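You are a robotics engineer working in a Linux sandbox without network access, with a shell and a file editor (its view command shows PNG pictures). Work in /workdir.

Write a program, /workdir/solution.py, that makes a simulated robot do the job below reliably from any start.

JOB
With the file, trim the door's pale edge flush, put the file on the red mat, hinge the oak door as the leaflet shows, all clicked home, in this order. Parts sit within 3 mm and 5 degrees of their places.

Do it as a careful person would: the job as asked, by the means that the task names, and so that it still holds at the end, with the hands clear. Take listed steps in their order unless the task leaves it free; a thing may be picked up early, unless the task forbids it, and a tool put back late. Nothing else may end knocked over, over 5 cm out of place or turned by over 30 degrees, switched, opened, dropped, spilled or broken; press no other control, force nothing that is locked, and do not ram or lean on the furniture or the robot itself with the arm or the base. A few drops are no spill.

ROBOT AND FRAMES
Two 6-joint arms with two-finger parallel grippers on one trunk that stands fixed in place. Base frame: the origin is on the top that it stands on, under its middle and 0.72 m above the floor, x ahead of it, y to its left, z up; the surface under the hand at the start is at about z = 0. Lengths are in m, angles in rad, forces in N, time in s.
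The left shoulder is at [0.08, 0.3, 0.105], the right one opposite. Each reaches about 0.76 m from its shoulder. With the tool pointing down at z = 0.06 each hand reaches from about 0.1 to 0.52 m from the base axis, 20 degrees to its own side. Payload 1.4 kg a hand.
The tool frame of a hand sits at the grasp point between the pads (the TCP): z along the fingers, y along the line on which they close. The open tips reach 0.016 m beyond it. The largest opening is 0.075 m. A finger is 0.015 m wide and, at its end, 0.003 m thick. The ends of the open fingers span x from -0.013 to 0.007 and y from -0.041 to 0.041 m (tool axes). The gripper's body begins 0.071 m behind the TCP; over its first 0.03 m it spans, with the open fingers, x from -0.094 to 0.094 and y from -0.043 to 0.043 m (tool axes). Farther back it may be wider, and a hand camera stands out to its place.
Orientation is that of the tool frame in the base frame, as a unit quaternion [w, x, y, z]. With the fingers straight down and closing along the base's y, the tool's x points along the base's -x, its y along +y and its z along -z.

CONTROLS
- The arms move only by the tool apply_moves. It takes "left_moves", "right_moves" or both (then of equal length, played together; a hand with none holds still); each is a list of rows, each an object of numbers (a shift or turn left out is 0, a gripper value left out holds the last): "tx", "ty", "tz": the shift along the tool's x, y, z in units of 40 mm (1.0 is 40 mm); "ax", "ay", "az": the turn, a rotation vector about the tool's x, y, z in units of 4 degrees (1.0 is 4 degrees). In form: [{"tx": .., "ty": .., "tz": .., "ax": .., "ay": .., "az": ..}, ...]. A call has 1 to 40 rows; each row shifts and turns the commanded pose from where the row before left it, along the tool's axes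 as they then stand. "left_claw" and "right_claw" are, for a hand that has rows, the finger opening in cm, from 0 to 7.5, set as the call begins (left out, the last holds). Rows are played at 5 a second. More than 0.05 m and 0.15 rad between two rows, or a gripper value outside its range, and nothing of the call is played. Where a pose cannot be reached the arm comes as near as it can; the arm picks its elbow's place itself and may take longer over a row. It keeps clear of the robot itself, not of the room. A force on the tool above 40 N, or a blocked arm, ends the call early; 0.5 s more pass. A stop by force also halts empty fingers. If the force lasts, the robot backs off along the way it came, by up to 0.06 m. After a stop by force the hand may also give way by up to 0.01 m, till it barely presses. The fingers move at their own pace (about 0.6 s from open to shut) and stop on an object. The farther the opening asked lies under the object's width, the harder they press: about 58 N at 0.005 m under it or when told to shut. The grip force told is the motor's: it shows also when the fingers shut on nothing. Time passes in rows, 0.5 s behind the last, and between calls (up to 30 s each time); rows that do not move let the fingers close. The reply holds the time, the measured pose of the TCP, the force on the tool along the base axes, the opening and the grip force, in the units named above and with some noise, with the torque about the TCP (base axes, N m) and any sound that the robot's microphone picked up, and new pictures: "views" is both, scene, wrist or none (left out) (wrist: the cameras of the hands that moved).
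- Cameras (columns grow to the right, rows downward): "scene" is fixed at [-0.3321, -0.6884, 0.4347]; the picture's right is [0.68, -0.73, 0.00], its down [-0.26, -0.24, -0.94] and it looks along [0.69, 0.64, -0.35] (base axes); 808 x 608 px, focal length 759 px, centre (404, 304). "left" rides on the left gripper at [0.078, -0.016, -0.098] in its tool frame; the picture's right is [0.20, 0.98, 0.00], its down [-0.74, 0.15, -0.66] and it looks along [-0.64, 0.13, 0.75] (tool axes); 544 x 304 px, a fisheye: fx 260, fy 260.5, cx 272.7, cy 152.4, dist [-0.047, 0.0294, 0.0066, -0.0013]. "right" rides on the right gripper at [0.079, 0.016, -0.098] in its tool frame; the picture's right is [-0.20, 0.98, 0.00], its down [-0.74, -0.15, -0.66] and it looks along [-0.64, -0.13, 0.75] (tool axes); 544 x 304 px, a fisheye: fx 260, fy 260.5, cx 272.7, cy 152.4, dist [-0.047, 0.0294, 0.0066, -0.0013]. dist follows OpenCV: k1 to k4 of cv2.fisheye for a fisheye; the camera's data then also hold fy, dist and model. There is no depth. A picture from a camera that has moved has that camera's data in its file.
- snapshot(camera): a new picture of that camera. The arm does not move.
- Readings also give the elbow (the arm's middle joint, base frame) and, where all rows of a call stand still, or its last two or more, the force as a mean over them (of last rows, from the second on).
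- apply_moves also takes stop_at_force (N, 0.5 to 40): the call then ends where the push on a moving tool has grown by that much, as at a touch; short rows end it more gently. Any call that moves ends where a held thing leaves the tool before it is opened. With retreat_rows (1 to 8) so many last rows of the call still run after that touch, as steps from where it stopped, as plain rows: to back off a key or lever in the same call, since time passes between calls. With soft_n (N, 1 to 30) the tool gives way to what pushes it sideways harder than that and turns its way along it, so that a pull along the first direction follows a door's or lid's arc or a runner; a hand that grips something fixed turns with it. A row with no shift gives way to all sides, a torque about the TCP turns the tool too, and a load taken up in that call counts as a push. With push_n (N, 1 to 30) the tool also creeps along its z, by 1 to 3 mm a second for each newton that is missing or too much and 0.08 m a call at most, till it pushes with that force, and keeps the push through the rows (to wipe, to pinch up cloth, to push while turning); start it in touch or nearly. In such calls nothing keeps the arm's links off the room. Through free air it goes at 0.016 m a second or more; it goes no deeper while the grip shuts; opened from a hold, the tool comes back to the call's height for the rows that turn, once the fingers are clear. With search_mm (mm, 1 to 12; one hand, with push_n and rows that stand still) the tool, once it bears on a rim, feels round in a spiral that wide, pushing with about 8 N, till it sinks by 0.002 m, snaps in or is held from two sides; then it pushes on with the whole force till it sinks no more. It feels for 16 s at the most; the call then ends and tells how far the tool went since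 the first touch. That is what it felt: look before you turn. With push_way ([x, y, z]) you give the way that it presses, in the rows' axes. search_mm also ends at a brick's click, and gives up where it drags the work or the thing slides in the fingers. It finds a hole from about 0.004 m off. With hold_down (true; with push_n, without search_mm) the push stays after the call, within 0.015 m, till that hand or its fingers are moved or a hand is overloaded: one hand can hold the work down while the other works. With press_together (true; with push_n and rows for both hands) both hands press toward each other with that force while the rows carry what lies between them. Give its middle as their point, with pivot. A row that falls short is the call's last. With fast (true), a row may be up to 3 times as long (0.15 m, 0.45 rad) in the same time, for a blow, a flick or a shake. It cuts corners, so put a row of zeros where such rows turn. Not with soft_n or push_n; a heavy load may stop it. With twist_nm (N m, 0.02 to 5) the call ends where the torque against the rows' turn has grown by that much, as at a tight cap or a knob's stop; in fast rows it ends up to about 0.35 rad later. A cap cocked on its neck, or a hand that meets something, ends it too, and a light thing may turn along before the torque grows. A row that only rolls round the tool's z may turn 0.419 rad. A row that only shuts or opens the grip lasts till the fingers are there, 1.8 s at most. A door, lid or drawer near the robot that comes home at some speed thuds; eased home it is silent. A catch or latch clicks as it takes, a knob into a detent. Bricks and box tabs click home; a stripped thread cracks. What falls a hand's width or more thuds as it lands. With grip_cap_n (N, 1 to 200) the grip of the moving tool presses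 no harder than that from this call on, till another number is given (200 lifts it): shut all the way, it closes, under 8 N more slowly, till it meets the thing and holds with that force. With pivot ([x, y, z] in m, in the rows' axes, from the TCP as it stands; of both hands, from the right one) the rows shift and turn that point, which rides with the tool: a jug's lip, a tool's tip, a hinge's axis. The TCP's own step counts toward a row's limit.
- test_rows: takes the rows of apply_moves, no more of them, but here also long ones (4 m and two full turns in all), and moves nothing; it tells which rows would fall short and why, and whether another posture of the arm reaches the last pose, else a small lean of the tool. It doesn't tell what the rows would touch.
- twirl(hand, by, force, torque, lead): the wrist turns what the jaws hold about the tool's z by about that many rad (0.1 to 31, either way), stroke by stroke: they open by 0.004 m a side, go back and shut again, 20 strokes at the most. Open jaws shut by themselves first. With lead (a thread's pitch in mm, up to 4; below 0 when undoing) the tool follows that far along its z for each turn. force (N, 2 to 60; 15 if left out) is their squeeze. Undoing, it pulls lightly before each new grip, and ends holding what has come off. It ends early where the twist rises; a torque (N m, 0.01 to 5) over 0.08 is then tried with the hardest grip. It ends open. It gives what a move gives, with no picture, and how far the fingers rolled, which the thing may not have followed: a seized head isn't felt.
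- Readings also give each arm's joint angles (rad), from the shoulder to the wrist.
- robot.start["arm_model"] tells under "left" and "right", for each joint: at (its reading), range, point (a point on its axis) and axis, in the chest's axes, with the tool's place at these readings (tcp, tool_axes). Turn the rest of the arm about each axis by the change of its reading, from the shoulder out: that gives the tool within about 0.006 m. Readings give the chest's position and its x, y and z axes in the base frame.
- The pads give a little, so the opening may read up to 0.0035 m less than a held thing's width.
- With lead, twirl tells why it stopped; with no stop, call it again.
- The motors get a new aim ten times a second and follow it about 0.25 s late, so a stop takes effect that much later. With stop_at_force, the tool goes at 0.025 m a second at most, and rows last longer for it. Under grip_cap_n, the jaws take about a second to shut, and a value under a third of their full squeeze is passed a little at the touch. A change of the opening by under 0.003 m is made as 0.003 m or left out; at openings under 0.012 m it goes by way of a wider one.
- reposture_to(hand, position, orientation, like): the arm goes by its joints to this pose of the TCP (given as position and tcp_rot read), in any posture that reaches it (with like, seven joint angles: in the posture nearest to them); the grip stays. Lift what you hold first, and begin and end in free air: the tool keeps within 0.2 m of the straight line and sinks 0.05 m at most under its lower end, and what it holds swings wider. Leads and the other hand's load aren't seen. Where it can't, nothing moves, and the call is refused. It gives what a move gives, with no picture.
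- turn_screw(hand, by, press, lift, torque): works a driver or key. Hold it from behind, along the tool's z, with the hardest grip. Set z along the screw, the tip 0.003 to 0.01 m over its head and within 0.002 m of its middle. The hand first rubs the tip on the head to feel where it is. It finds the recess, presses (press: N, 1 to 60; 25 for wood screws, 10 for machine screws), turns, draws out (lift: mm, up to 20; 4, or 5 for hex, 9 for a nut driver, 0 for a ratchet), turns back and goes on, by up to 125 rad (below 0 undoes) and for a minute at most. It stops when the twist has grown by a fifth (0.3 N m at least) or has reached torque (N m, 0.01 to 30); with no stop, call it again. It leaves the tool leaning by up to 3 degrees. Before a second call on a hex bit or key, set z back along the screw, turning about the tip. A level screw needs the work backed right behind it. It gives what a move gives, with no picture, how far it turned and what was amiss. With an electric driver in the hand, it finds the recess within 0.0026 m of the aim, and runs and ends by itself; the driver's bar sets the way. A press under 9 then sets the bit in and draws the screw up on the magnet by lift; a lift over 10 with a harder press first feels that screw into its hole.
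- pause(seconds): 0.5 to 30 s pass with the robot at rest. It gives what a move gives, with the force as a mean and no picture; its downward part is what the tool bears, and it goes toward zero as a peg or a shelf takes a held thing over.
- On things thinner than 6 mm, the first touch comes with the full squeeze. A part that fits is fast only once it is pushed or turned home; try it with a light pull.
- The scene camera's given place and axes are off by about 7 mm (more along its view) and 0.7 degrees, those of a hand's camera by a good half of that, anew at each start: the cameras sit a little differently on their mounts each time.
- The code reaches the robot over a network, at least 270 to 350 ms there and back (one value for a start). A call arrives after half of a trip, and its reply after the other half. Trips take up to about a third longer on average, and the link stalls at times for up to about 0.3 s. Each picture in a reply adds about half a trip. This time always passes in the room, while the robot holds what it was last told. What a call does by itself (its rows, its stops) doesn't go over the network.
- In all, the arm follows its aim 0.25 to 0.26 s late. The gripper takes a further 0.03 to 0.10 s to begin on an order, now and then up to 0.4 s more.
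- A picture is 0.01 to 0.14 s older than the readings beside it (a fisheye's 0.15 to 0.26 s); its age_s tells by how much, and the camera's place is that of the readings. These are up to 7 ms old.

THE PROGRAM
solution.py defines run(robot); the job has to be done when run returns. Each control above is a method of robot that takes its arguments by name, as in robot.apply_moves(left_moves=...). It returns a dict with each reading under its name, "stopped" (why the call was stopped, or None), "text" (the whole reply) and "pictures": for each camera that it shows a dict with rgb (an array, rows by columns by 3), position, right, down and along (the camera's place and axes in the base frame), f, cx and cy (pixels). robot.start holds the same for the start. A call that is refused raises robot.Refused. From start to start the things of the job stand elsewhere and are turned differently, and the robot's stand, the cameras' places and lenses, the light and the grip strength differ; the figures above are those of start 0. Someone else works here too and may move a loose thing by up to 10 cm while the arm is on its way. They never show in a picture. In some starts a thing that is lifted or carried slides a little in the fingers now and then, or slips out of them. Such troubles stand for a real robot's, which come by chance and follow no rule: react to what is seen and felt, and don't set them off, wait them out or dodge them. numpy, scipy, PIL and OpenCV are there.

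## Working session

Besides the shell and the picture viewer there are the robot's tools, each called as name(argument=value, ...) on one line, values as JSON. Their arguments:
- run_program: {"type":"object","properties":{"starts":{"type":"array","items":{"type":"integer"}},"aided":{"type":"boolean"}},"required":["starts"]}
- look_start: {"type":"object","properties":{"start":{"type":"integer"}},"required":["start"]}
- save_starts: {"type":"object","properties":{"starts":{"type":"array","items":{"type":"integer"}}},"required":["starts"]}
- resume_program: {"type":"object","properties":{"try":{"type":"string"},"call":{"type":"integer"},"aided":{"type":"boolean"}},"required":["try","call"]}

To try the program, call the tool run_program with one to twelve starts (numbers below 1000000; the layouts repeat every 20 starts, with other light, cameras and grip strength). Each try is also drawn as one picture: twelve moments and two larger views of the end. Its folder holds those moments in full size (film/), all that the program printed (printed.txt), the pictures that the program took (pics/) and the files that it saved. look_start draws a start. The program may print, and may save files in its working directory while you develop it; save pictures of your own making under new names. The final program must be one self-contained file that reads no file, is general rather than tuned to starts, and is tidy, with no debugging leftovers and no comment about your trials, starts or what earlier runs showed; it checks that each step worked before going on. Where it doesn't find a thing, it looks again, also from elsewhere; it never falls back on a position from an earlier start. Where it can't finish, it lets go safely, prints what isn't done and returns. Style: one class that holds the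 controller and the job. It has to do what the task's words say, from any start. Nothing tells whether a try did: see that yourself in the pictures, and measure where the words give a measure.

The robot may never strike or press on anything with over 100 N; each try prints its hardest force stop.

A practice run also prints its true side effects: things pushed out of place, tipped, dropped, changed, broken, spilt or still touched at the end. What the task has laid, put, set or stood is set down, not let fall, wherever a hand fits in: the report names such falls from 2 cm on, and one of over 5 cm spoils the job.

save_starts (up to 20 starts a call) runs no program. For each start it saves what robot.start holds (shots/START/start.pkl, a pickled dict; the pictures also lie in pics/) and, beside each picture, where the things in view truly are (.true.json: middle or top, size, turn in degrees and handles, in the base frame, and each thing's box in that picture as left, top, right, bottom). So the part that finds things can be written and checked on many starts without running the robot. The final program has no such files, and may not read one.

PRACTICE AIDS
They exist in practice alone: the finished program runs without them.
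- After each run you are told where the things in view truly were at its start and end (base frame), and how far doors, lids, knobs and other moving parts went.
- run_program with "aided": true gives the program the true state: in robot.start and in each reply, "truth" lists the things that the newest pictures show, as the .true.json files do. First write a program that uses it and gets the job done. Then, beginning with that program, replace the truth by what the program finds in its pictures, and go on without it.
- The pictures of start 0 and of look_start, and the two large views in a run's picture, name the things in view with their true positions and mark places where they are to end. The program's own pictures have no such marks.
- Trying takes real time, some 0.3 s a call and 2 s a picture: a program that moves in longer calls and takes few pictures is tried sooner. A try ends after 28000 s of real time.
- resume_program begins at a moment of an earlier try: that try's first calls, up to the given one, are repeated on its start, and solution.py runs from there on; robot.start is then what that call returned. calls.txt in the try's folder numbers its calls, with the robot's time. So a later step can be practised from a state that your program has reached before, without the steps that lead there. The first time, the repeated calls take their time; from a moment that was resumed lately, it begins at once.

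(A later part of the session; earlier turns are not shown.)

```bash
cd /workdir; sed -n '/checkpoint trim/,$p' runs/028_start26/trace.txt | cut -c1-165 | head -130; cat runs/028_start29/trace.txt
```

```text
checkpoint trim call 34 real 225 wait 172 cpu 47
38 v33 examine file [2, -307, 29] t2 h28 share 0.65 err [-66.5, -38.2, 2.8] t1 y30.0
39 v34 hover file [0, -307, 29] t2 h29 share 0.17 err [-68.9, -39.6, 2.8] t1 y30.0 moved [-2.8, -0.6, 0.0, 0.0, -0.0, 0.7]
42  shut miss [1.3, -0.6, 0.4, 0.2, -0.3, -0.2] w 0.0225
43    stretch [-0.15 -0.1 ] 25.0 2.018
44 v35  in hand [0.0, 0.0, 0.0] share -1.00 agree 0.83 [-129, -134, 66] t3 h25 err [-72.0, -33.9, -3.5] t3 y26.0
45 v36  in hand [0.0, 0.0, 0.0] share -1.00 agree 0.84 [-126, -131, 68] t3 h25 err [-72.3, -33.8, -3.5] t3 y25.0
55    stretch [-0.11 -0.05] 50.0 1.94
56 v37  in hand [0.0, 0.0, 0.0] share -2.00 agree 0.85 [-145, -83, 61] t3 h50 err [-51.2, -60.9, -3.4] t2 y50.0
57 v38  in hand [0.0, 0.0, 0.0] share -2.00 agree 0.88 [-142, -81, 66] t3 h50 err [-51.3, -60.8, -3.0] t2 y50.0
62    stroked [-12.4, -1.5, -7.8, -0.9, 2.6, 0.7]
64    stroked [-12.8, -1.3, -8.3, -1.1, 2.6, 0.6]
66    stroked [-13.3, -1.6, -8.4, -0.8, 2.5, 0.7]
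67    stretch [-0.06 -0.01] 50.0 1.97
68 v39  in hand [0.0, 0.0, 0.0] share -16.00 agree 0.84 [-148, -39, 71] t16 h50 err [-50.2, -59.0, -20.9] t16 y50.0
69 v40  in hand [0.0, 0.0, 0.0] share -16.00 agree 0.83 [-143, -35, 62] t3 h50 err [-52.4, -60.5, -3.0] t3 y50.0
70 v41  in hand [0.0, 0.0, 0.0] share -16.00 agree 0.82 [-142, -34, 67] t3 h50 err [-50.9, -61.6, -3.2] t3 y50.0
71 v42  in hand [0.0, 0.0, 0.0] share -16.00 agree 0.96 [-5, -306, 34] t2 h30 err [-69.5, -38.9, 3.8] t3 y30.0
72 v43  in hand [0.0, 0.0, 0.0] share -16.00 agree 0.97 [-3, -303, 37] t2 h30 err [-69.0, -40.5, 3.7] t3 y30.0
79 v45 examine file [6, -304, 29] t1 h29 share 0.64 err [-64.9, -38.7, 2.8] t1 y31.0
80 v46 hover file [2, -305, 29] t2 h29 share 0.16 err [-68.3, -40.5, 2.8] t1 y31.0 moved [-3.9, -0.9, 0.0, 0.0, 0.0, 0.7]
83  shut miss [2.2, 0.3, 0.7, 0.1, -0.8, 0.3] w 0.0225
84    stretch [-0.06 -0.01] 50.0 1.438
85 v47  in hand [0.0, 0.0, 0.0] share -1.00 agree 0.80 [-147, -40, 60] t3 h50 err [-51.6, -62.5, -3.2] t2 y51.0
86 v48  in hand [0.0, 0.0, 0.0] share -1.00 agree 0.88 [-144, -36, 64] t3 h50 err [-51.8, -62.2, -2.3] t2 y51.0
87 v49  in hand [0.0, 0.0, 0.0] share -1.00 agree 0.87 [-140, -34, 72] t4 h50 err [-52.0, -61.2, -4.3] t3 y51.0
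96    stroked [-0.9, 9.5, 2.1, 2.5, 0.2, 0.4]
97    stretch [-0.02  0.04] 50.0 1.478
98 v50  in hand [0.0, 0.0, 0.0] share -4.00 agree 0.88 [-142, 4, 60] t5 h50 err [-51.8, -61.1, -6.7] t5 y50.0
99 v51  in hand [0.0, 0.0, 0.0] share -4.00 agree 0.90 [-143, 4, 57] t2 h50 err [-52.3, -60.8, -2.1] t2 y50.0
100 v52  in hand [0.0, 0.0, 0.0] share -4.00 agree 0.87 [-141, 8, 64] t3 h50 err [-52.4, -61.6, -3.1] t3 y50.0
110    stretch [0.03 0.08] 50.0 1.615
111 v53  in hand [0.0, 0.0, 0.0] share -5.00 agree 0.84 [-141, 49, 60] t3 h50 err [-52.4, -61.0, -4.3] t3 y50.0
112 v54  in hand [0.0, 0.0, 0.0] share -5.00 agree 0.86 [-142, 48, 59] t2 h50 err [-52.0, -61.4, -2.8] t2 y50.0
113 v55  in hand [0.0, 0.0, 0.0] share -5.00 agree 0.87 [-140, 53, 64] t3 h50 err [-52.5, -61.5, -3.3] t3 y50.0
123    stretch [0.07 0.13] 50.0 1.688
124 v56  in hand [0.0, 0.0, 0.0] share -5.00 agree 0.87 [-140, 94, 59] t2 h50 err [-52.1, -61.6, -2.6] t3 y50.0
125 v57  in hand [0.0, 0.0, 0.0] share -5.00 agree 0.87 [-140, 98, 64] t3 h50 err [-52.5, -61.3, -3.0] t3 y50.0
126 v58  in hand [0.0, 0.0, 0.0] share -5.00 agree 0.85 [-140, 103, 71] t3 h50 err [-51.7, -61.1, -5.1] t4 y50.0
136    stretch [0.1  0.13] 50.0 1.699
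137 v59  in hand [0.0, 0.0, 0.0] share -6.00 agree 0.84 [-139, 124, 60] t3 h49 err [-52.5, -60.6, -4.4] t4 y50.0
138 v60  in hand [0.0, 0.0, 0.0] share -6.00 agree 0.85 [-140, 124, 58] t2 h50 err [-52.6, -61.7, -2.0] t3 y50.0
139 v61  in hand [0.0, 0.0, 0.0] share -6.00 agree 0.86 [-139, 128, 64] t3 h50 err [-52.5, -60.8, -3.0] t3 y50.0
150 v62  in hand [0.0, 0.0, 0.0] share -6.00 agree 0.93 [-3, -314, 35] t3 h29 err [-70.4, -38.7, 4.6] t3 y29.0
151 v63  in hand [0.0, 0.0, 0.0] share -6.00 agree 0.93 [-2, -306, 40] t2 h30 err [-69.7, -39.3, 3.1] t2 y30.0
159 ridges [0, 0, 0, 3, 5, 4, 5, 3, 9, 7, 7, 4, 3, 1, 1, 0, 1, 2, 1, 1, 0, 2, 0, 1, 3, 1, 2, 4, 2]
162 v67 examine file [5, -312, 29] t2 h28 share 0.76 err [-65.5, -35.6, 2.8] t1 y29.0
checkpoint hinge call 162 real 1191 wait 1128 cpu 59
162 PLAN hinge [-120, 335, 18] t0 h0 c 3.7 left g 0 y0 p4 s0 -> [28, 85, 50] t0 h-30 y-30 p4 s0 stage
164 v68 hover hinge [-119, 334, 18] t0 h0 share 0.21 err [0.3, -0.6, 0.7] t0 y-90.0 moved [0.8, -0.4, 0.0, -0.0, -0.0, -0.1]
167  shut miss [0.2, -0.1, 0.2, -0.0, -0.1, -0.0] w 0.0155
169 v69  in hand [-0.2, -0.2, 0.2] share 0.16 agree 0.88 [26, 85, 72] t0 h-30 err [-1.5, -0.7, -0.2] t0 y-120.0
171 v70   shake drift [-0.3, -0.7, -9.2] seen [-0.3, -1.1, -10.6, 0.2, 0.8, -0.3] agree 0.87 err [-0.9, -0.9, 0.6] t1 y-121.0
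172 v71   shake drift [-0.5, -1.3, -0.4] seen [-0.1, -1.1, 0.0, -0.3, 0.0, -0.3] agree 0.88 err [-0.8, -0.8, -0.4] t0 y-120.0
177 v73 examine hinge [27, 85, 50] t0 h-31 share 0.30 err [-0.8, -0.1, -0.9] t0 y-121.0
177 PLAN hinge [27, 85, 50] t0 h-31 c 1.0 left g 0 y-31 p24 s0 -> [28, -85, 50] t0 h0 y-0 p24 s0 final
178 v74 hover hinge [28, 84, 50] t0 h-30 share 0.24 err [-0.7, -0.3, -0.9] t0 y-121.0 moved [0.1, -0.3, 0.0, 0.0, 0.0, 0.0]
183  shut miss [-0.2, 0.5, 1.4, 0.0, 0.0, 0.2] w 0.0155
185 v75  in hand [0.0, -1.1, 0.8] share 0.10 agree 0.97 [23, -84, 64] t2 h-0 err [-0.5, -0.9, 0.6] t1 y-91.0
186 v76  in hand [-0.4, -0.1, 0.3] share 0.09 agree 0.94 [27, -85, 71] t0 h-0 err [-0.5, -0.9, 0.1] t0 y-91.0
188 v77   shake drift [0.9, 0.8, -0.2] seen [0.1, 2.5, -0.9, 0.3, -0.2, -0.2] agree 0.96 err [-0.2, -0.6, -0.3] t1 y-91.0
190 v78   shake drift [0.2, -0.6, -10.9] seen [1.4, -0.2, -11.5, 0.1, 0.6, 0.1] agree 0.95 err [0.7, -0.6, -0.2] t2 y-90.0
191 v79   shake drift [1.9, 0.2, -1.3] seen [0.9, -0.4, -0.9, -0.1, -0.5, -0.3] agree 0.95 err [0.6, -0.5, -0.2] t0 y-91.0
194 PLAN hinge [-119, 234, 17] t0 h-0 c 0.5 left g 0 y-0 p4 s0 -> [28, 85, 50] t0 h0 y-0 p4 s0 final
195 v80 hover hinge [-118, 235, 17] t0 h-0 share 0.19 err [1.2, -0.5, -0.3] t0 y-90.0 moved [0.7, 0.2, 0.0, 0.0, -0.0, 0.1]
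198  shut miss [-0.1, -0.2, 0.0, -0.1, -0.1, -0.1] w 0.0155
200 v81  in hand [-0.3, -0.5, 0.4] share 0.17 agree 0.91 [27, 87, 70] t1 h-0 err [0.2, -1.1, -0.3] t0 y-90.0
202 v82   shake drift [-5.7, 3.1, 0.3] seen [-6.3, 3.2, -0.3, 0.2, 1.3, -0.1] agree 0.90 err [0.5, -0.9, -0.3] t2 y-90.0
204 v83  in hand [0.1, -0.2, 0.1] share 0.17 agree 0.91 [25, 86, 68] t1 h-0 err [0.3, -0.5, -0.1] t1 y-90.0
206 v84   shake drift [-1.6, 0.1, -1.3] seen [-2.0, 0.1, -1.8, -0.2, 0.6, -0.3] agree 0.91 err [1.2, -0.9, 0.4] t3 y-91.0
207 v85   shake drift [1.5, -1.8, -0.6] seen [2.7, -0.5, -1.2, -0.4, -0.6, -0.2] agree 0.96 err [3.3, -0.6, -2.4] t14 y-91.0
210 PLAN pin [1, 254, 17] t0 h24 c 1.0 left g 1 y-6 p20 s0 -> [18, -109, 53] t0 h-60 y-60 p20 s0 final
211 v86 hover pin [1, 254, 17] t0 h-6 share 0.36 err [0.8, -0.6, -0.9] t0 y-90.0 moved [0.1, -0.1, 0.0, 0.0, 0.0, 0.0]
215  shut miss [0.2, -0.9, 0.2, -0.2, -0.3, 0.2] w 0.0113
217 v87  in hand [-1.0, -0.9, -0.7] share -0.07 agree 0.89 [16, -108, 68] t0 h-60 err [-0.4, 0.1, 0.1] t1 y-144.0
218 v88  in hand [-0.8, -0.5, 0.3] share -0.12 agree 0.84 [18, -110, 76] t0 h-60 err [0.2, 0.0, -0.7] t0 y-144.0
218    yaw -0.085 0.5 0.229
220 v89   shake drift [0.2, -1.1, -4.8] seen [-1.1, 0.5, -6.7, 0.2, 0.2, -0.3] agree 0.93 err [0.1, 0.4, -1.1] t0 y-144.0
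221 v90   shake drift [-1.3, -0.1, -0.9] seen [-0.9, 0.4, -0.4, -0.3, 0.0, -0.3] agree 0.94 err [0.1, 0.4, -1.5] t0 y-144.0
222 !!  heard: snap
222    push 18 [1.1, -1.3, -2.8] F [0.1, 0.8, 16.7]
225 PLAN pin [0, 209, 17] t0 h-132 c 0.9 left g 1 y-12 p12 s-0 -> [18, -61, 53] t0 h-45 y-45 p12 s0 final
226 v91 hover pin [0, 210, 17] t0 h-12 share 0.39 err [0.3, -0.4, -0.9] t0 y-90.0 moved [-0.1, 0.1, 0.0, 0.0, 0.0, 0.0]
229  shut miss [-0.1, -0.1, -0.6, 0.0, 0.2, -0.2] w 0.0113
231 v92  in hand [-0.8, 0.3, 3.9] share -0.08 agree 0.83 [16, -62, 70] t5 h-45 err [-0.3, 0.0, -1.2] t1 y-123.0
233 v93   shake drift [-0.3, -0.5, -5.5] seen [-0.6, 0.2, -7.0, 0.2, 0.5, -0.2] agree 0.90 err [-0.6, 0.2, -1.4] t0 y-123.0
234 v94   shake drift [-0.5, 0.2, -0.7] seen [-0.5, 0.1, -0.5, -0.2, 0.1, -0.2] agree 0.91 err [-0.5, 0.1, -1.8] t0 y-123.0
235 !!  heard: snap
235    push 18 [0.6, -1.9, -3.2] F [1.1, -1.5, 16.2]
238 PLAN pin [0, 300, 17] t0 h136 c 0.5 left g 0 y1 p-0 s0 -> [18, 61, 53] t0 h-60 y-60 p0 s0 final
239 v95 hover pin [0, 300, 17] t0 h1 share 0.38 err [0.1, -0.5, -0.6] t0 y-90.0 moved [-0.1, -0.1, 0.0, 0.0, 0.0, 0.0]
242  shut miss [0.3, -0.4, -0.1, 0.1, 0.1, -0.2] w 0.0113
244 v96  in hand [-2.7, -0.8, -6.8] share 0.06 agree 0.92 [18, 56, 73] t7 h-60 err [1.1, -2.8, -1.4] t0 y-151.0
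244    yaw 0.085 -6.0 -0.114
245 v97  in hand [-1.0, 0.4, -2.6] share 0.30 agree 0.94 [-40, 41, 71] t2 h-0 err [1.3, -1.2, -1.2] t1 y-91.0
252 v99 examine hinge [24, 86, 60] t35 h-2 share 0.05 err [-5.5, -2.1, 1.2] t28 y-88.0
257 v104 examine hinge [28, -85, 50] t0 h-0 share 0.23 err [-0.1, 0.1, -0.9] t0 y-90.0
257 PLAN hinge [28, -85, 50] t0 h-0 c 2.0 left g 0 y-0 p24 s-0 -> [28, 85, 50] t0 h0 y-0 p24 s0 final
258 v105 hover hinge [29, -85, 50] t0 h-0 share 0.19 err [1.3, -0.1, -0.9] t0 y-90.0 moved [1.5, -0.3, 0.0, -0.0, -0.0, 0.2]
261  shut miss [0.2, -0.0, 0.3, -0.1, 0.1, 0.3] w 0.0155
263    look v106 agree 0.16 twist [0.7, -0.1, 0.9]
263 v106  in hand [0.8, 0.6, -0.3] share -0.06 agree 0.16 [105, 20, 111] t23 h10 err [-0.8, 2.0, -2.5] t18 y-69.0
264    look v107 agree 0.14 twist [0.5, -0.1, 0.8]
264 v107  in hand [0.6, 0.5, -0.5] share -0.05 agree 0.14 [106, 21, 111] t24 h10 err [-0.3, 2.2, -2.7] t18 y-69.0
265    look v108 agree 0.18 twist [0.7, -0.1, 0.9]
265 v108  in hand [0.6, 0.8, -0.3] share -0.05 agree 0.18 [106, 21, 111] t24 h10 err [-0.1, 2.3, -3.0] t18 y-69.0
267    look v109 agree 0.22 twist [4.2, -2.2, 7.1]
267 v109   shake drift [59.9, -46.3, 17.4] seen [59.9, -46.3, 17.4, -11.3, -11.9, 6.7] agree 0.22 err [2.8, 1.1, 1.5] t9 y-67.0
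CAPPED
end call 267 real 1801 wait 1716 cpu 80
11 v9 examine pin False share 0.00 no truth
11 v9 examine pin False share 0.00 no truth
11 v9 examine pin False share 0.00 no truth
11 v9 examine pin False share 0.00 no truth
11 v9 examine pin False share 0.00 no truth
checkpoint trim call 11 real 59 wait 44 cpu 14
RESULT None
end call 12 real 89 wait 60 cpu 28
```

```bash
cd /workdir; grep -v "in hand" runs/028_start28/trace.txt | cut -c1-150 | head -75
```

```text
22 v16 examine hinge [-119, 235, 18] t0 h0 share 0.37 err [-0.0, -0.4, 0.4] t0 y-90.0
24 v18 examine hinge [-119, 334, 18] t0 h0 share 0.33 err [0.2, -0.6, 0.8] t0 y-90.0
26 v20 examine pin [-224, 155, 6] t90 h-14 share 0.41 err [0.6, -0.4, 0.4] t91 y-105.0
26 v20 examine pin False share 0.00 no truth
28 v22 examine pin [0, 210, 17] t0 h-32 share 0.28 err [0.2, -0.4, -0.8] t0 y-90.0
29    look v23 agree 0.00 twist [0.0, 0.0, 0.0]
29 v23 examine pin [-383, 159, 6] t78 h-135 share -0.01 err [-158.2, 2.0, -0.0] t91 y-105.0
32 v25 examine pin [44, -274, 33] t0 h-163 share 0.08 err [44.0, -484.0, 15.1] t0 y-90.0
35 v27 examine cover [75, 285, 18] t0 h0 share 0.52 err [-0.1, -0.2, -0.0] t0 y-90.0
37 v29 examine cover [75, 235, 18] t0 h0 share 0.53 err [-0.1, -0.1, -0.2] t0 y-90.0
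checkpoint trim call 37 real 253 wait 195 cpu 50
41 v32 examine file [0, -304, 29] t2 h30 share 0.90 err [-67.7, -37.3, 2.8] t1 y30.0
42 v33 hover file [-2, -305, 29] t1 h32 share 0.23 err [-68.4, -40.5, 2.8] t1 y30.0 moved [-2.2, -0.6, 0.0, 0.0, 0.0, 2.2]
44  shut miss [0.6, 0.0, 0.2, 0.2, 0.0, -0.0] w 0.0224
45    stretch [-0.15 -0.1 ] -25.0 3.716
49    stroked [-10.4, -6.0, -9.0, -1.3, 2.8, -1.8]
51    stroked [-8.9, -7.8, -10.5, -1.2, 2.6, -1.9]
53    stroked [-9.4, -7.0, -9.6, -1.3, 3.3, -1.7]
55    stroked [-8.6, -6.4, -11.7, -1.3, 3.1, -1.5]
56    stretch [-0.11 -0.05] 5.0 1.943
62    stroked [6.6, 8.9, 4.8, 1.8, -0.4, 0.5]
66    stroked [6.5, 7.5, 4.8, 1.6, -0.5, 0.6]
67    stretch [-0.06 -0.01] 25.0 1.216
71    stroked [6.6, 8.2, 5.1, 1.5, -0.4, 1.0]
73    stroked [6.7, 8.4, 4.8, 1.2, -0.2, 0.6]
75    stroked [6.2, 8.5, 5.3, 1.4, -0.7, 0.8]
77    stroked [6.3, 9.0, 5.1, 1.4, -0.4, 1.0]
78    stretch [-0.02  0.04] 50.0 0.443
80 !! stopped in row 10 (right hand): the held thing left the tool; the commanded pose is now the measured one
89 v42 examine file [-43, -83, 57] t2 h54 share 0.34 err [-42.1, -70.7, 2.0] t2 y45.0
91 v43 hover file [-49, -77, 57] t2 h45 share 0.14 err [-57.0, -57.5, 2.0] t2 y45.0 moved [-6.2, 5.8, 0.0, 0.0, 0.0, -8.3]
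96  shut miss [1.2, -0.7, 0.4, -0.1, -0.3, -0.0] w 0.0224
97    stretch [-0.02  0.04] 40.0 1.21
109    stretch [0.03 0.08] 35.0 1.424
122    stretch [0.07 0.13] 45.0 1.026
134    stretch [0.1  0.13] 40.0 1.237
156 ridges [22, 21, 23, 16, 1, 3, 3, 3, 5, 3, 3, 2, 1, 1, 2, 1, 0, 2, 2, 1, 0, 0, 0, 0, 1, 2, 1, 0, 0]
158 v59 examine file [2, -304, 29] t2 h29 share 0.90 err [-69.0, -38.4, 2.8] t1 y30.0
159 v60 hover file [2, -307, 29] t2 h29 share 0.19 err [-69.4, -40.1, 2.8] t1 y30.0 moved [0.1, -2.7, 0.0, 0.0, -0.0, -0.8]
164  shut miss [1.2, -0.1, 0.5, -0.1, -0.3, -0.2] w 0.0224
165    stretch [-0.15 -0.1 ] -20.0 4.73
166 !! stopped in row 8 (right hand): the held thing left the tool; the commanded pose is now the measured one
174 v65 examine file [-12, -258, 29] t2 h18 share 0.75 err [-73.2, -24.2, 2.8] t1 y19.0
175 v66 hover file [-16, -257, 29] t2 h21 share 0.19 err [-75.7, -26.5, 2.8] t1 y19.0 moved [-3.8, 1.5, 0.0, 0.0, -0.0, 2.9]
178  shut miss [0.3, -1.1, 0.5, -0.3, 0.0, -0.2] w 0.0224
179    stretch [-0.15 -0.1 ] -20.0 4.114
185    stroked [-7.1, 1.4, -7.6, 1.4, 1.8, -2.2]
187    stroked [-8.3, 2.1, -8.7, 1.4, 2.2, -2.1]
189    stroked [-8.2, 0.9, -9.2, 1.2, 2.4, -2.5]
199 ridges [23, 23, 23, 17, 1, 2, 5, 4, 8, 8, 6, 2, 1, 0, 2, 2, 0, 1, 1, 0, 0, 1, 0, 0, 0, 0, 2, 1, 1]
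201 v73 examine file [3, -303, 29] t2 h30 share 0.90 err [-68.5, -38.0, 2.8] t1 y30.0
202 v74 hover file [3, -306, 29] t2 h29 share 0.19 err [-69.4, -40.0, 2.8] t1 y30.0 moved [-0.1, -3.4, 0.0, -0.0, 0.0, -1.2]
206  shut miss [0.6, -0.3, 0.3, -0.1, -0.3, -0.0] w 0.0224
207    stretch [-0.15 -0.1 ] -20.0 4.107
213    stroked [-6.9, 2.2, -7.9, 1.1, 2.2, -2.0]
215    stroked [-8.5, 2.7, -9.6, 2.0, 2.6, -1.9]
217    stroked [-7.4, 5.3, -10.4, 2.0, 3.0, -1.3]
227 ridges [24, 23, 24, 20, 1, 2, 2, 4, 5, 5, 3, 2, 1, 0, 2, 1, 0, 1, 2, 1, 0, 2, 1, 0, 1, 1, 1, 2, 1]
229 v81 examine file [3, -304, 29] t2 h29 share 0.89 err [-69.8, -38.4, 2.8] t1 y30.0
230 v82 hover file [4, -306, 29] t2 h29 share 0.18 err [-69.5, -39.9, 2.8] t1 y30.0 moved [0.6, -1.9, 0.0, 0.0, 0.0, -0.5]
235  shut miss [0.7, 0.2, 0.8, -0.0, -0.5, 0.2] w 0.0224
236    stretch [-0.15 -0.1 ] -20.0 4.411
240    stroked [-5.9, 0.9, -7.6, 0.8, 2.3, -2.3]
242    stroked [-7.7, 2.0, -9.3, 1.2, 2.7, -2.3]
244    stroked [-8.5, 1.5, -10.4, 1.5, 3.1, -2.3]
246    stroked [-8.7, 0.7, -10.0, 1.2, 2.8, -2.7]
CAPPED
end call 256 real 1801 wait 1725 cpu 70
```

```bash
cd /workdir; grep -v "in hand.*t[0-9] h[0-9]* err \[-[456]" runs/028_start30/trace.txt | cut -c1-155 | head -135
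```

```text
19 v15 examine hinge [-54, 448, 16] t22 h-70 share 0.30 err [0.9, 0.1, 0.0] t23 y-159.0
21 v17 examine hinge [-119, 235, 17] t0 h0 share 0.26 err [0.4, -0.3, -0.1] t0 y-90.0
23 v19 examine pin [-192, 217, 5] t90 h175 share 0.55 err [0.4, -0.9, -1.5] t91 y83.0
25 v21 examine pin [-184, -64, 11] t0 h-40 share 0.37 err [1.2, -0.4, -1.1] t0 y33.0
27 v23 examine pin [-111, 346, 17] t0 h103 share 0.33 err [0.5, -0.5, -0.9] t0 y138.0
29 v25 examine pin [0, 255, 18] t0 h120 share 0.29 err [0.1, -0.5, -0.3] t0 y-90.0
31 v27 examine cover [-190, 310, 10] t32 h-9 share 0.23 err [0.7, -1.0, -0.7] t29 y84.0
33 v27 examine cover False share 0.00 no truth
35 v29 examine cover [-188, 249, 10] t32 h1 share 0.29 err [0.3, -1.1, -0.3] t31 y-89.0
checkpoint trim call 35 real 232 wait 177 cpu 48
39 v32 examine file [1, -305, 29] t1 h29 share 0.70 err [-67.0, -38.0, 2.8] t1 y30.0
40 v33 hover file [-1, -307, 29] t1 h30 share 0.19 err [-68.8, -40.4, 2.8] t1 y30.0 moved [-2.1, -1.8, 0.0, 0.0, -0.0, 0.4]
44  shut miss [0.3, -1.2, 0.3, 0.2, 0.0, 0.0] w 0.0224
45    stretch [-0.15 -0.1 ] 50.0 0.908
57    stretch [-0.11 -0.05] 50.0 0.918
69    stretch [-0.06 -0.01] 50.0 0.885
81    stretch [-0.02  0.04] 50.0 0.909
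93    stretch [0.03 0.08] 50.0 1.003
106    stretch [0.07 0.13] 70.0 3.525
107 v45  in hand [0.0, 0.0, 0.0] share -2.00 agree 0.80 [-151, 92, 61] t4 h70 err [-28.5, -74.3, -5.2] t4 y70.0
108 v46  in hand [0.0, 0.0, 0.0] share -2.00 agree 0.80 [-153, 92, 60] t2 h70 err [-27.9, -75.2, -3.5] t2 y70.0
109 v47  in hand [0.0, 0.0, 0.0] share -2.00 agree 0.81 [-156, 94, 62] t2 h70 err [-27.8, -75.4, -2.9] t2 y70.0
119    stretch [0.1  0.13] 75.0 3.808
120 v48  in hand [0.0, 0.0, 0.0] share -3.00 agree 0.81 [-154, 114, 64] t3 h74 err [-22.0, -77.3, -3.0] t3 y74.0
121 v49  in hand [0.0, 0.0, 0.0] share -3.00 agree 0.83 [-158, 116, 64] t3 h75 err [-21.3, -77.3, -3.5] t3 y75.0
132 v50  in hand [0.0, 0.0, 0.0] share -3.00 agree 0.88 [-3, -309, 37] t2 h30 err [-70.4, -39.5, 4.1] t3 y29.0
141 ridges [0, 0, 0, 1, 2, 2, 1, 2, 7, 5, 3, 2, 3, 1, 0, 0, 1, 2, 0, 2, 0, 1, 1, 1, 1, 2, 4, 2, 2]
144 v55 examine file [2, -305, 29] t2 h29 share 0.69 err [-67.9, -37.9, 2.8] t1 y30.0
checkpoint hinge call 144 real 983 wait 920 cpu 58
144 PLAN hinge [-119, 235, 17] t0 h0 c 1.5 left g 1 y0 p12 s0 -> [28, -85, 50] t0 h0 y-0 p12 s0 final
146 v56 hover hinge [-119, 235, 17] t0 h0 share 0.22 err [0.7, -0.3, -0.1] t0 y-90.0 moved [0.3, 0.1, -0.0, 0.0, 0.0, -0.2]
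151  shut miss [-0.4, -0.3, 0.3, -0.2, 0.3, -0.3] w 0.0156
153 v57  in hand [-0.4, -0.4, -0.0] share 0.17 agree 0.97 [25, -86, 69] t0 h0 err [-0.9, -0.7, 0.5] t1 y-90.0
155 v58   shake drift [-5.4, -0.8, 1.4] seen [-5.9, -0.2, 0.1, 0.2, 1.4, -0.2] agree 0.95 err [-1.1, -0.3, 1.0] t2 y-90.0
157 v59   shake drift [-1.5, -1.2, -9.6] seen [-1.0, -1.2, -10.0, 0.7, 1.2, 0.1] agree 0.96 err [-0.4, -0.8, 0.9] t2 y-90.0
158 v60   shake drift [0.7, -0.3, -0.1] seen [0.6, -0.5, 0.3, 0.0, -0.1, 0.1] agree 0.96 err [-0.6, -0.5, 0.8] t0 y-90.0
161 PLAN hinge [-54, 448, 16] t22 h-70 c inf left g 0 y-69 p3 s-22 -> [-54, 448, 16] t22 h-70 y-69 p3 s-22 stage
163 v62 examine hinge [-54, 452, 10] t0 h-74 share 0.24 err [-0.1, 0.1, -0.5] t1 y-163.0
163 PLAN hinge [-54, 452, 10] t0 h-74 c 1.4 left g 0 y-74 p4 s0 -> [28, 85, 50] t0 h0 y-0 p4 s0 final
165 v63 hover hinge [-54, 452, 10] t0 h-74 share 0.31 err [-0.2, -0.6, -0.5] t1 y-163.0 moved [-0.3, -0.7, -0.0, 0.0, 0.0, 0.5]
170  shut miss [-0.6, -0.8, 0.5, -0.2, 0.2, 0.3] w 0.0156
172 v64  in hand [0.1, -0.1, 0.1] share 0.13 agree 0.88 [26, 85, 74] t0 h-0 err [-0.3, -0.6, -0.1] t1 y-90.0
174 v65   shake drift [1.9, -0.9, -9.2] seen [1.4, -1.2, -10.7, 0.2, 0.7, 0.2] agree 0.91 err [0.2, -1.2, -0.5] t2 y-90.0
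175 v66   shake drift [1.2, -1.3, -0.3] seen [1.5, -1.0, -0.1, -0.0, -0.1, 0.0] agree 0.89 err [0.2, -1.0, -0.6] t1 y-90.0
178 PLAN pin [-111, 346, 17] t0 h103 c 0.8 left g 0 y43 p8 s0 -> [18, -109, 53] t0 h-60 y-60 p8 s0 final
179 v67 hover pin [-111, 346, 17] t0 h43 share 0.50 err [0.8, -0.2, -0.9] t0 y138.0 moved [0.2, 0.3, 0.0, 0.0, 0.0, 0.0]
184  shut miss [0.6, 0.6, 0.2, 0.2, -0.2, 0.0] w 0.0114
186 v68  in hand [-1.0, -0.1, 0.5] share -0.07 agree 0.93 [17, -110, 69] t1 h-60 err [-1.1, -0.4, 0.3] t1 y35.0
186    yaw -0.085 0.0 0.247
188 v69   shake drift [-0.3, -0.0, -3.8] seen [-0.8, 0.5, -5.3, 0.5, 0.7, 0.1] agree 0.85 err [-1.9, -0.5, 0.3] t1 y35.0
189 v70   shake drift [-0.1, 1.0, -0.6] seen [-0.9, 0.4, -0.5, 0.5, 0.3, -0.0] agree 0.86 err [-1.9, -0.5, -0.1] t1 y35.0
190 !!  heard: snap
190    push 18 [1.4, -0.7, -3.5] F [0.2, -0.9, 16.5]
193 PLAN pin [0, 255, 18] t0 h120 c 0.6 left g 0 y15 p4 s0 -> [18, -61, 53] t0 h-30 y-30 p4 s0 final
194 v71 hover pin [0, 254, 18] t0 h15 share 0.43 err [-0.2, -0.9, -0.3] t0 y-90.0 moved [-0.3, -0.4, 0.0, 0.0, 0.0, 0.0]
197  shut miss [0.1, 0.2, 0.1, -0.0, 0.1, -0.0] w 0.0112
199 v72  in hand [1.3, 1.6, -5.0] share 0.03 agree 0.95 [16, -61, 75] t5 h-30 err [-1.8, -0.1, -2.7] t0 y-135.0
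201 v73   shake drift [-2.7, 2.0, 1.4] seen [-3.3, 2.7, -0.2, 1.0, 0.7, -0.1] agree 0.93 err [-1.3, -0.3, -0.6] t1 y-135.0
203 v74   shake drift [-2.0, 0.6, -4.0] seen [-2.1, 1.0, -3.8, 0.7, 0.8, 0.1] agree 0.91 err [-1.5, -0.2, -0.2] t1 y-135.0
204 v75   shake drift [-0.7, -0.4, -1.5] seen [-0.5, -0.2, -1.5, 0.2, 0.2, 0.1] agree 0.88 err [-1.5, -0.2, -0.7] t0 y-135.0
205 !!  heard: snap
205    push 18 [0.5, -0.3, -4.3] F [0.8, -1.6, 14.2]
208 PLAN pin [-184, -64, 11] t0 h-40 c 1.6 left g 0 y5 p4 s-0 -> [18, 61, 53] t0 h-60 y-60 p4 s0 final
209 v76 hover pin [-184, -65, 11] t0 h5 share 0.42 err [0.8, -0.6, -1.1] t0 y33.0 moved [-0.4, -0.2, 0.0, 0.0, 0.0, 0.0]
214  shut miss [-1.1, -1.0, 0.3, -0.3, 0.3, 0.4] w 0.0114
216 v77  in hand [-2.4, 0.3, -5.2] share 0.06 agree 0.93 [18, 60, 77] t5 h-60 err [0.0, -2.0, -1.5] t0 y-32.0
216    yaw 0.085 1.0 0.284
218 v78   shake drift [0.0, 0.9, -2.8] seen [-0.7, 0.6, -4.2, 0.3, 0.5, 0.2] agree 0.94 err [-0.3, 0.5, -1.6] t0 y-32.0
219 v79   shake drift [-0.3, 0.8, -0.9] seen [-0.4, 0.5, -1.0, 0.2, 0.3, 0.2] agree 0.91 err [-0.4, 0.5, -1.6] t0 y-32.0
220    push 18 [1.3, 0.4, -1.9] F [0.7, -0.2, 16.9]
221 !!  heard: snap
221    push 22 [1.9, 0.5, -4.6] F [0.9, 1.1, 18.4]
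224 PLAN pin [-192, 217, 5] t90 h175 c inf left g 0 y-5 p-90 s0 -> [-90, -90, 60] t180 h120 y-60 p0 s-0 stage
226 v81 examine pin [-192, 217, 6] t90 h173 share 0.60 err [0.0, -1.1, -0.2] t91 y83.0
226 PLAN pin [-192, 217, 6] t90 h173 c inf left g 0 y-7 p-90 s0 -> [-90, -90, 60] t180 h135 y-45 p0 s-0 stage
228 v83 examine pin [-192, 217, 6] t90 h175 share 0.59 err [0.0, -0.9, -0.0] t91 y83.0
228 PLAN pin [-192, 217, 6] t90 h175 c inf left g 0 y-5 p-90 s0 -> [-90, -90, 60] t180 h135 y-45 p0 s-0 stage
230 v85 examine pin [-192, 217, 6] t90 h175 share 0.56 err [0.1, -1.0, -0.0] t91 y83.0
230 PLAN pin [-192, 217, 6] t90 h175 c inf left g 0 y-5 p-90 s0 -> [-90, -90, 60] t180 h135 y-45 p0 s-0 stage
232 v87 examine pin [-192, 217, 6] t90 h174 share 0.57 err [-0.0, -0.9, -0.1] t91 y83.0
232 PLAN pin [-192, 217, 6] t90 h174 c inf left g 0 y-6 p-90 s0 -> [-90, -90, 60] t180 h135 y-45 p0 s-0 stage
234 v89 examine pin [-192, 217, 6] t90 h175 share 0.57 err [0.1, -1.0, 0.3] t91 y83.0
234 PLAN pin [-192, 217, 6] t90 h175 c inf left g 0 y-5 p-90 s0 -> [-90, -90, 60] t180 h135 y-45 p0 s-0 stage
236 v91 examine pin [-192, 217, 6] t90 h175 share 0.56 err [0.2, -0.9, -0.3] t91 y83.0
236 PLAN pin [-192, 217, 6] t90 h175 c inf left g 0 y-5 p-90 s0 -> [-90, -90, 60] t180 h135 y-45 p0 s-0 stage
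238 v93 examine pin [-192, 217, 6] t90 h174 share 0.57 err [0.1, -0.9, -0.2] t91 y83.0
238 PLAN pin [-192, 217, 6] t90 h174 c inf left g 0 y-6 p-90 s0 -> [-90, -90, 60] t180 h135 y-45 p0 s-0 stage
240 v95 examine pin [-192, 217, 6] t90 h174 share 0.57 err [0.2, -0.9, 0.0] t91 y83.0
240 PLAN pin [-192, 217, 6] t90 h174 c inf left g 0 y-6 p-90 s0 -> [-90, -90, 60] t180 h135 y-45 p0 s-0 stage
242 v97 examine pin [-192, 217, 7] t90 h175 share 0.57 err [0.1, -1.1, 0.6] t91 y83.0
242 PLAN pin [-192, 217, 7] t90 h175 c inf left g 0 y-5 p-90 s0 -> [-90, -90, 60] t180 h120 y-60 p0 s-0 stage
244 v99 examine pin [-192, 217, 6] t90 h175 share 0.57 err [-0.1, -1.0, 0.1] t91 y83.0
244 PLAN pin [-192, 217, 6] t90 h175 c inf left g 0 y-5 p-90 s0 -> [-90, -90, 60] t180 h135 y-45 p0 s-0 stage
246 v101 examine pin [-192, 217, 6] t90 h175 share 0.57 err [0.1, -0.9, -0.1] t91 y83.0
246 PLAN pin [-192, 217, 6] t90 h175 c inf left g 0 y-5 p-90 s0 -> [-90, -90, 60] t180 h135 y-45 p0 s-0 stage
CAPPED
end call 246 real 1801 wait 1573 cpu 222
```

```bash
cd /workdir; ls dev dev/src; wc -l dev/src/*
```

```text
dev:
D.pkl
__pycache__
aims.pkl
band.py
best_frames.pkl
build.sh
cal.pkl
cam.py
ctl.py
cv.py
dims.py
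ds.py
e1.py
e2.py
exp.py
fits.pkl
fitv.py
full.py
h.txt
job.py
job_old.py
kin.py
mont.py
ov.py
plot.py
probe_rows.pkl
rep.py
src
src_027
sub.py
sv.py
t1.py
t10.py
t11.py
t12.py
t13.py
t14.py
t15.py
t16.py
t17.py
t18.py
t19.py
t2.py
t20.py
t21.py
t22.py
t23.py
t24.py
t25.py
t26.py
t27.py
t28.py
t29.py
t3.py
t30.py
t31.py
t32.py
t33.py
t34.py
t4.py
t40.py
t41.py
t42.py
t43.py
t5.py
t6.py
t7.py
t8.py
t9.py
trk0.py
tv.py
util.py
views.pkl

dev/src:
00_head.py
10_geometry.py
20_pictures.py
30_shapes.py
40_arms.py
45_moves.py
47_room.py
50_sight.py
60_parts.py
70_handling.py
80_job.py
   68 dev/src/00_head.py
  115 dev/src/10_geometry.py
  163 dev/src/20_pictures.py
  356 dev/src/30_shapes.py
  131 dev/src/40_arms.py
   82 dev/src/45_moves.py
  119 dev/src/47_room.py
  131 dev/src/50_sight.py
  142 dev/src/60_parts.py
  257 dev/src/70_handling.py
  172 dev/src/80_job.py
 1736 total
```

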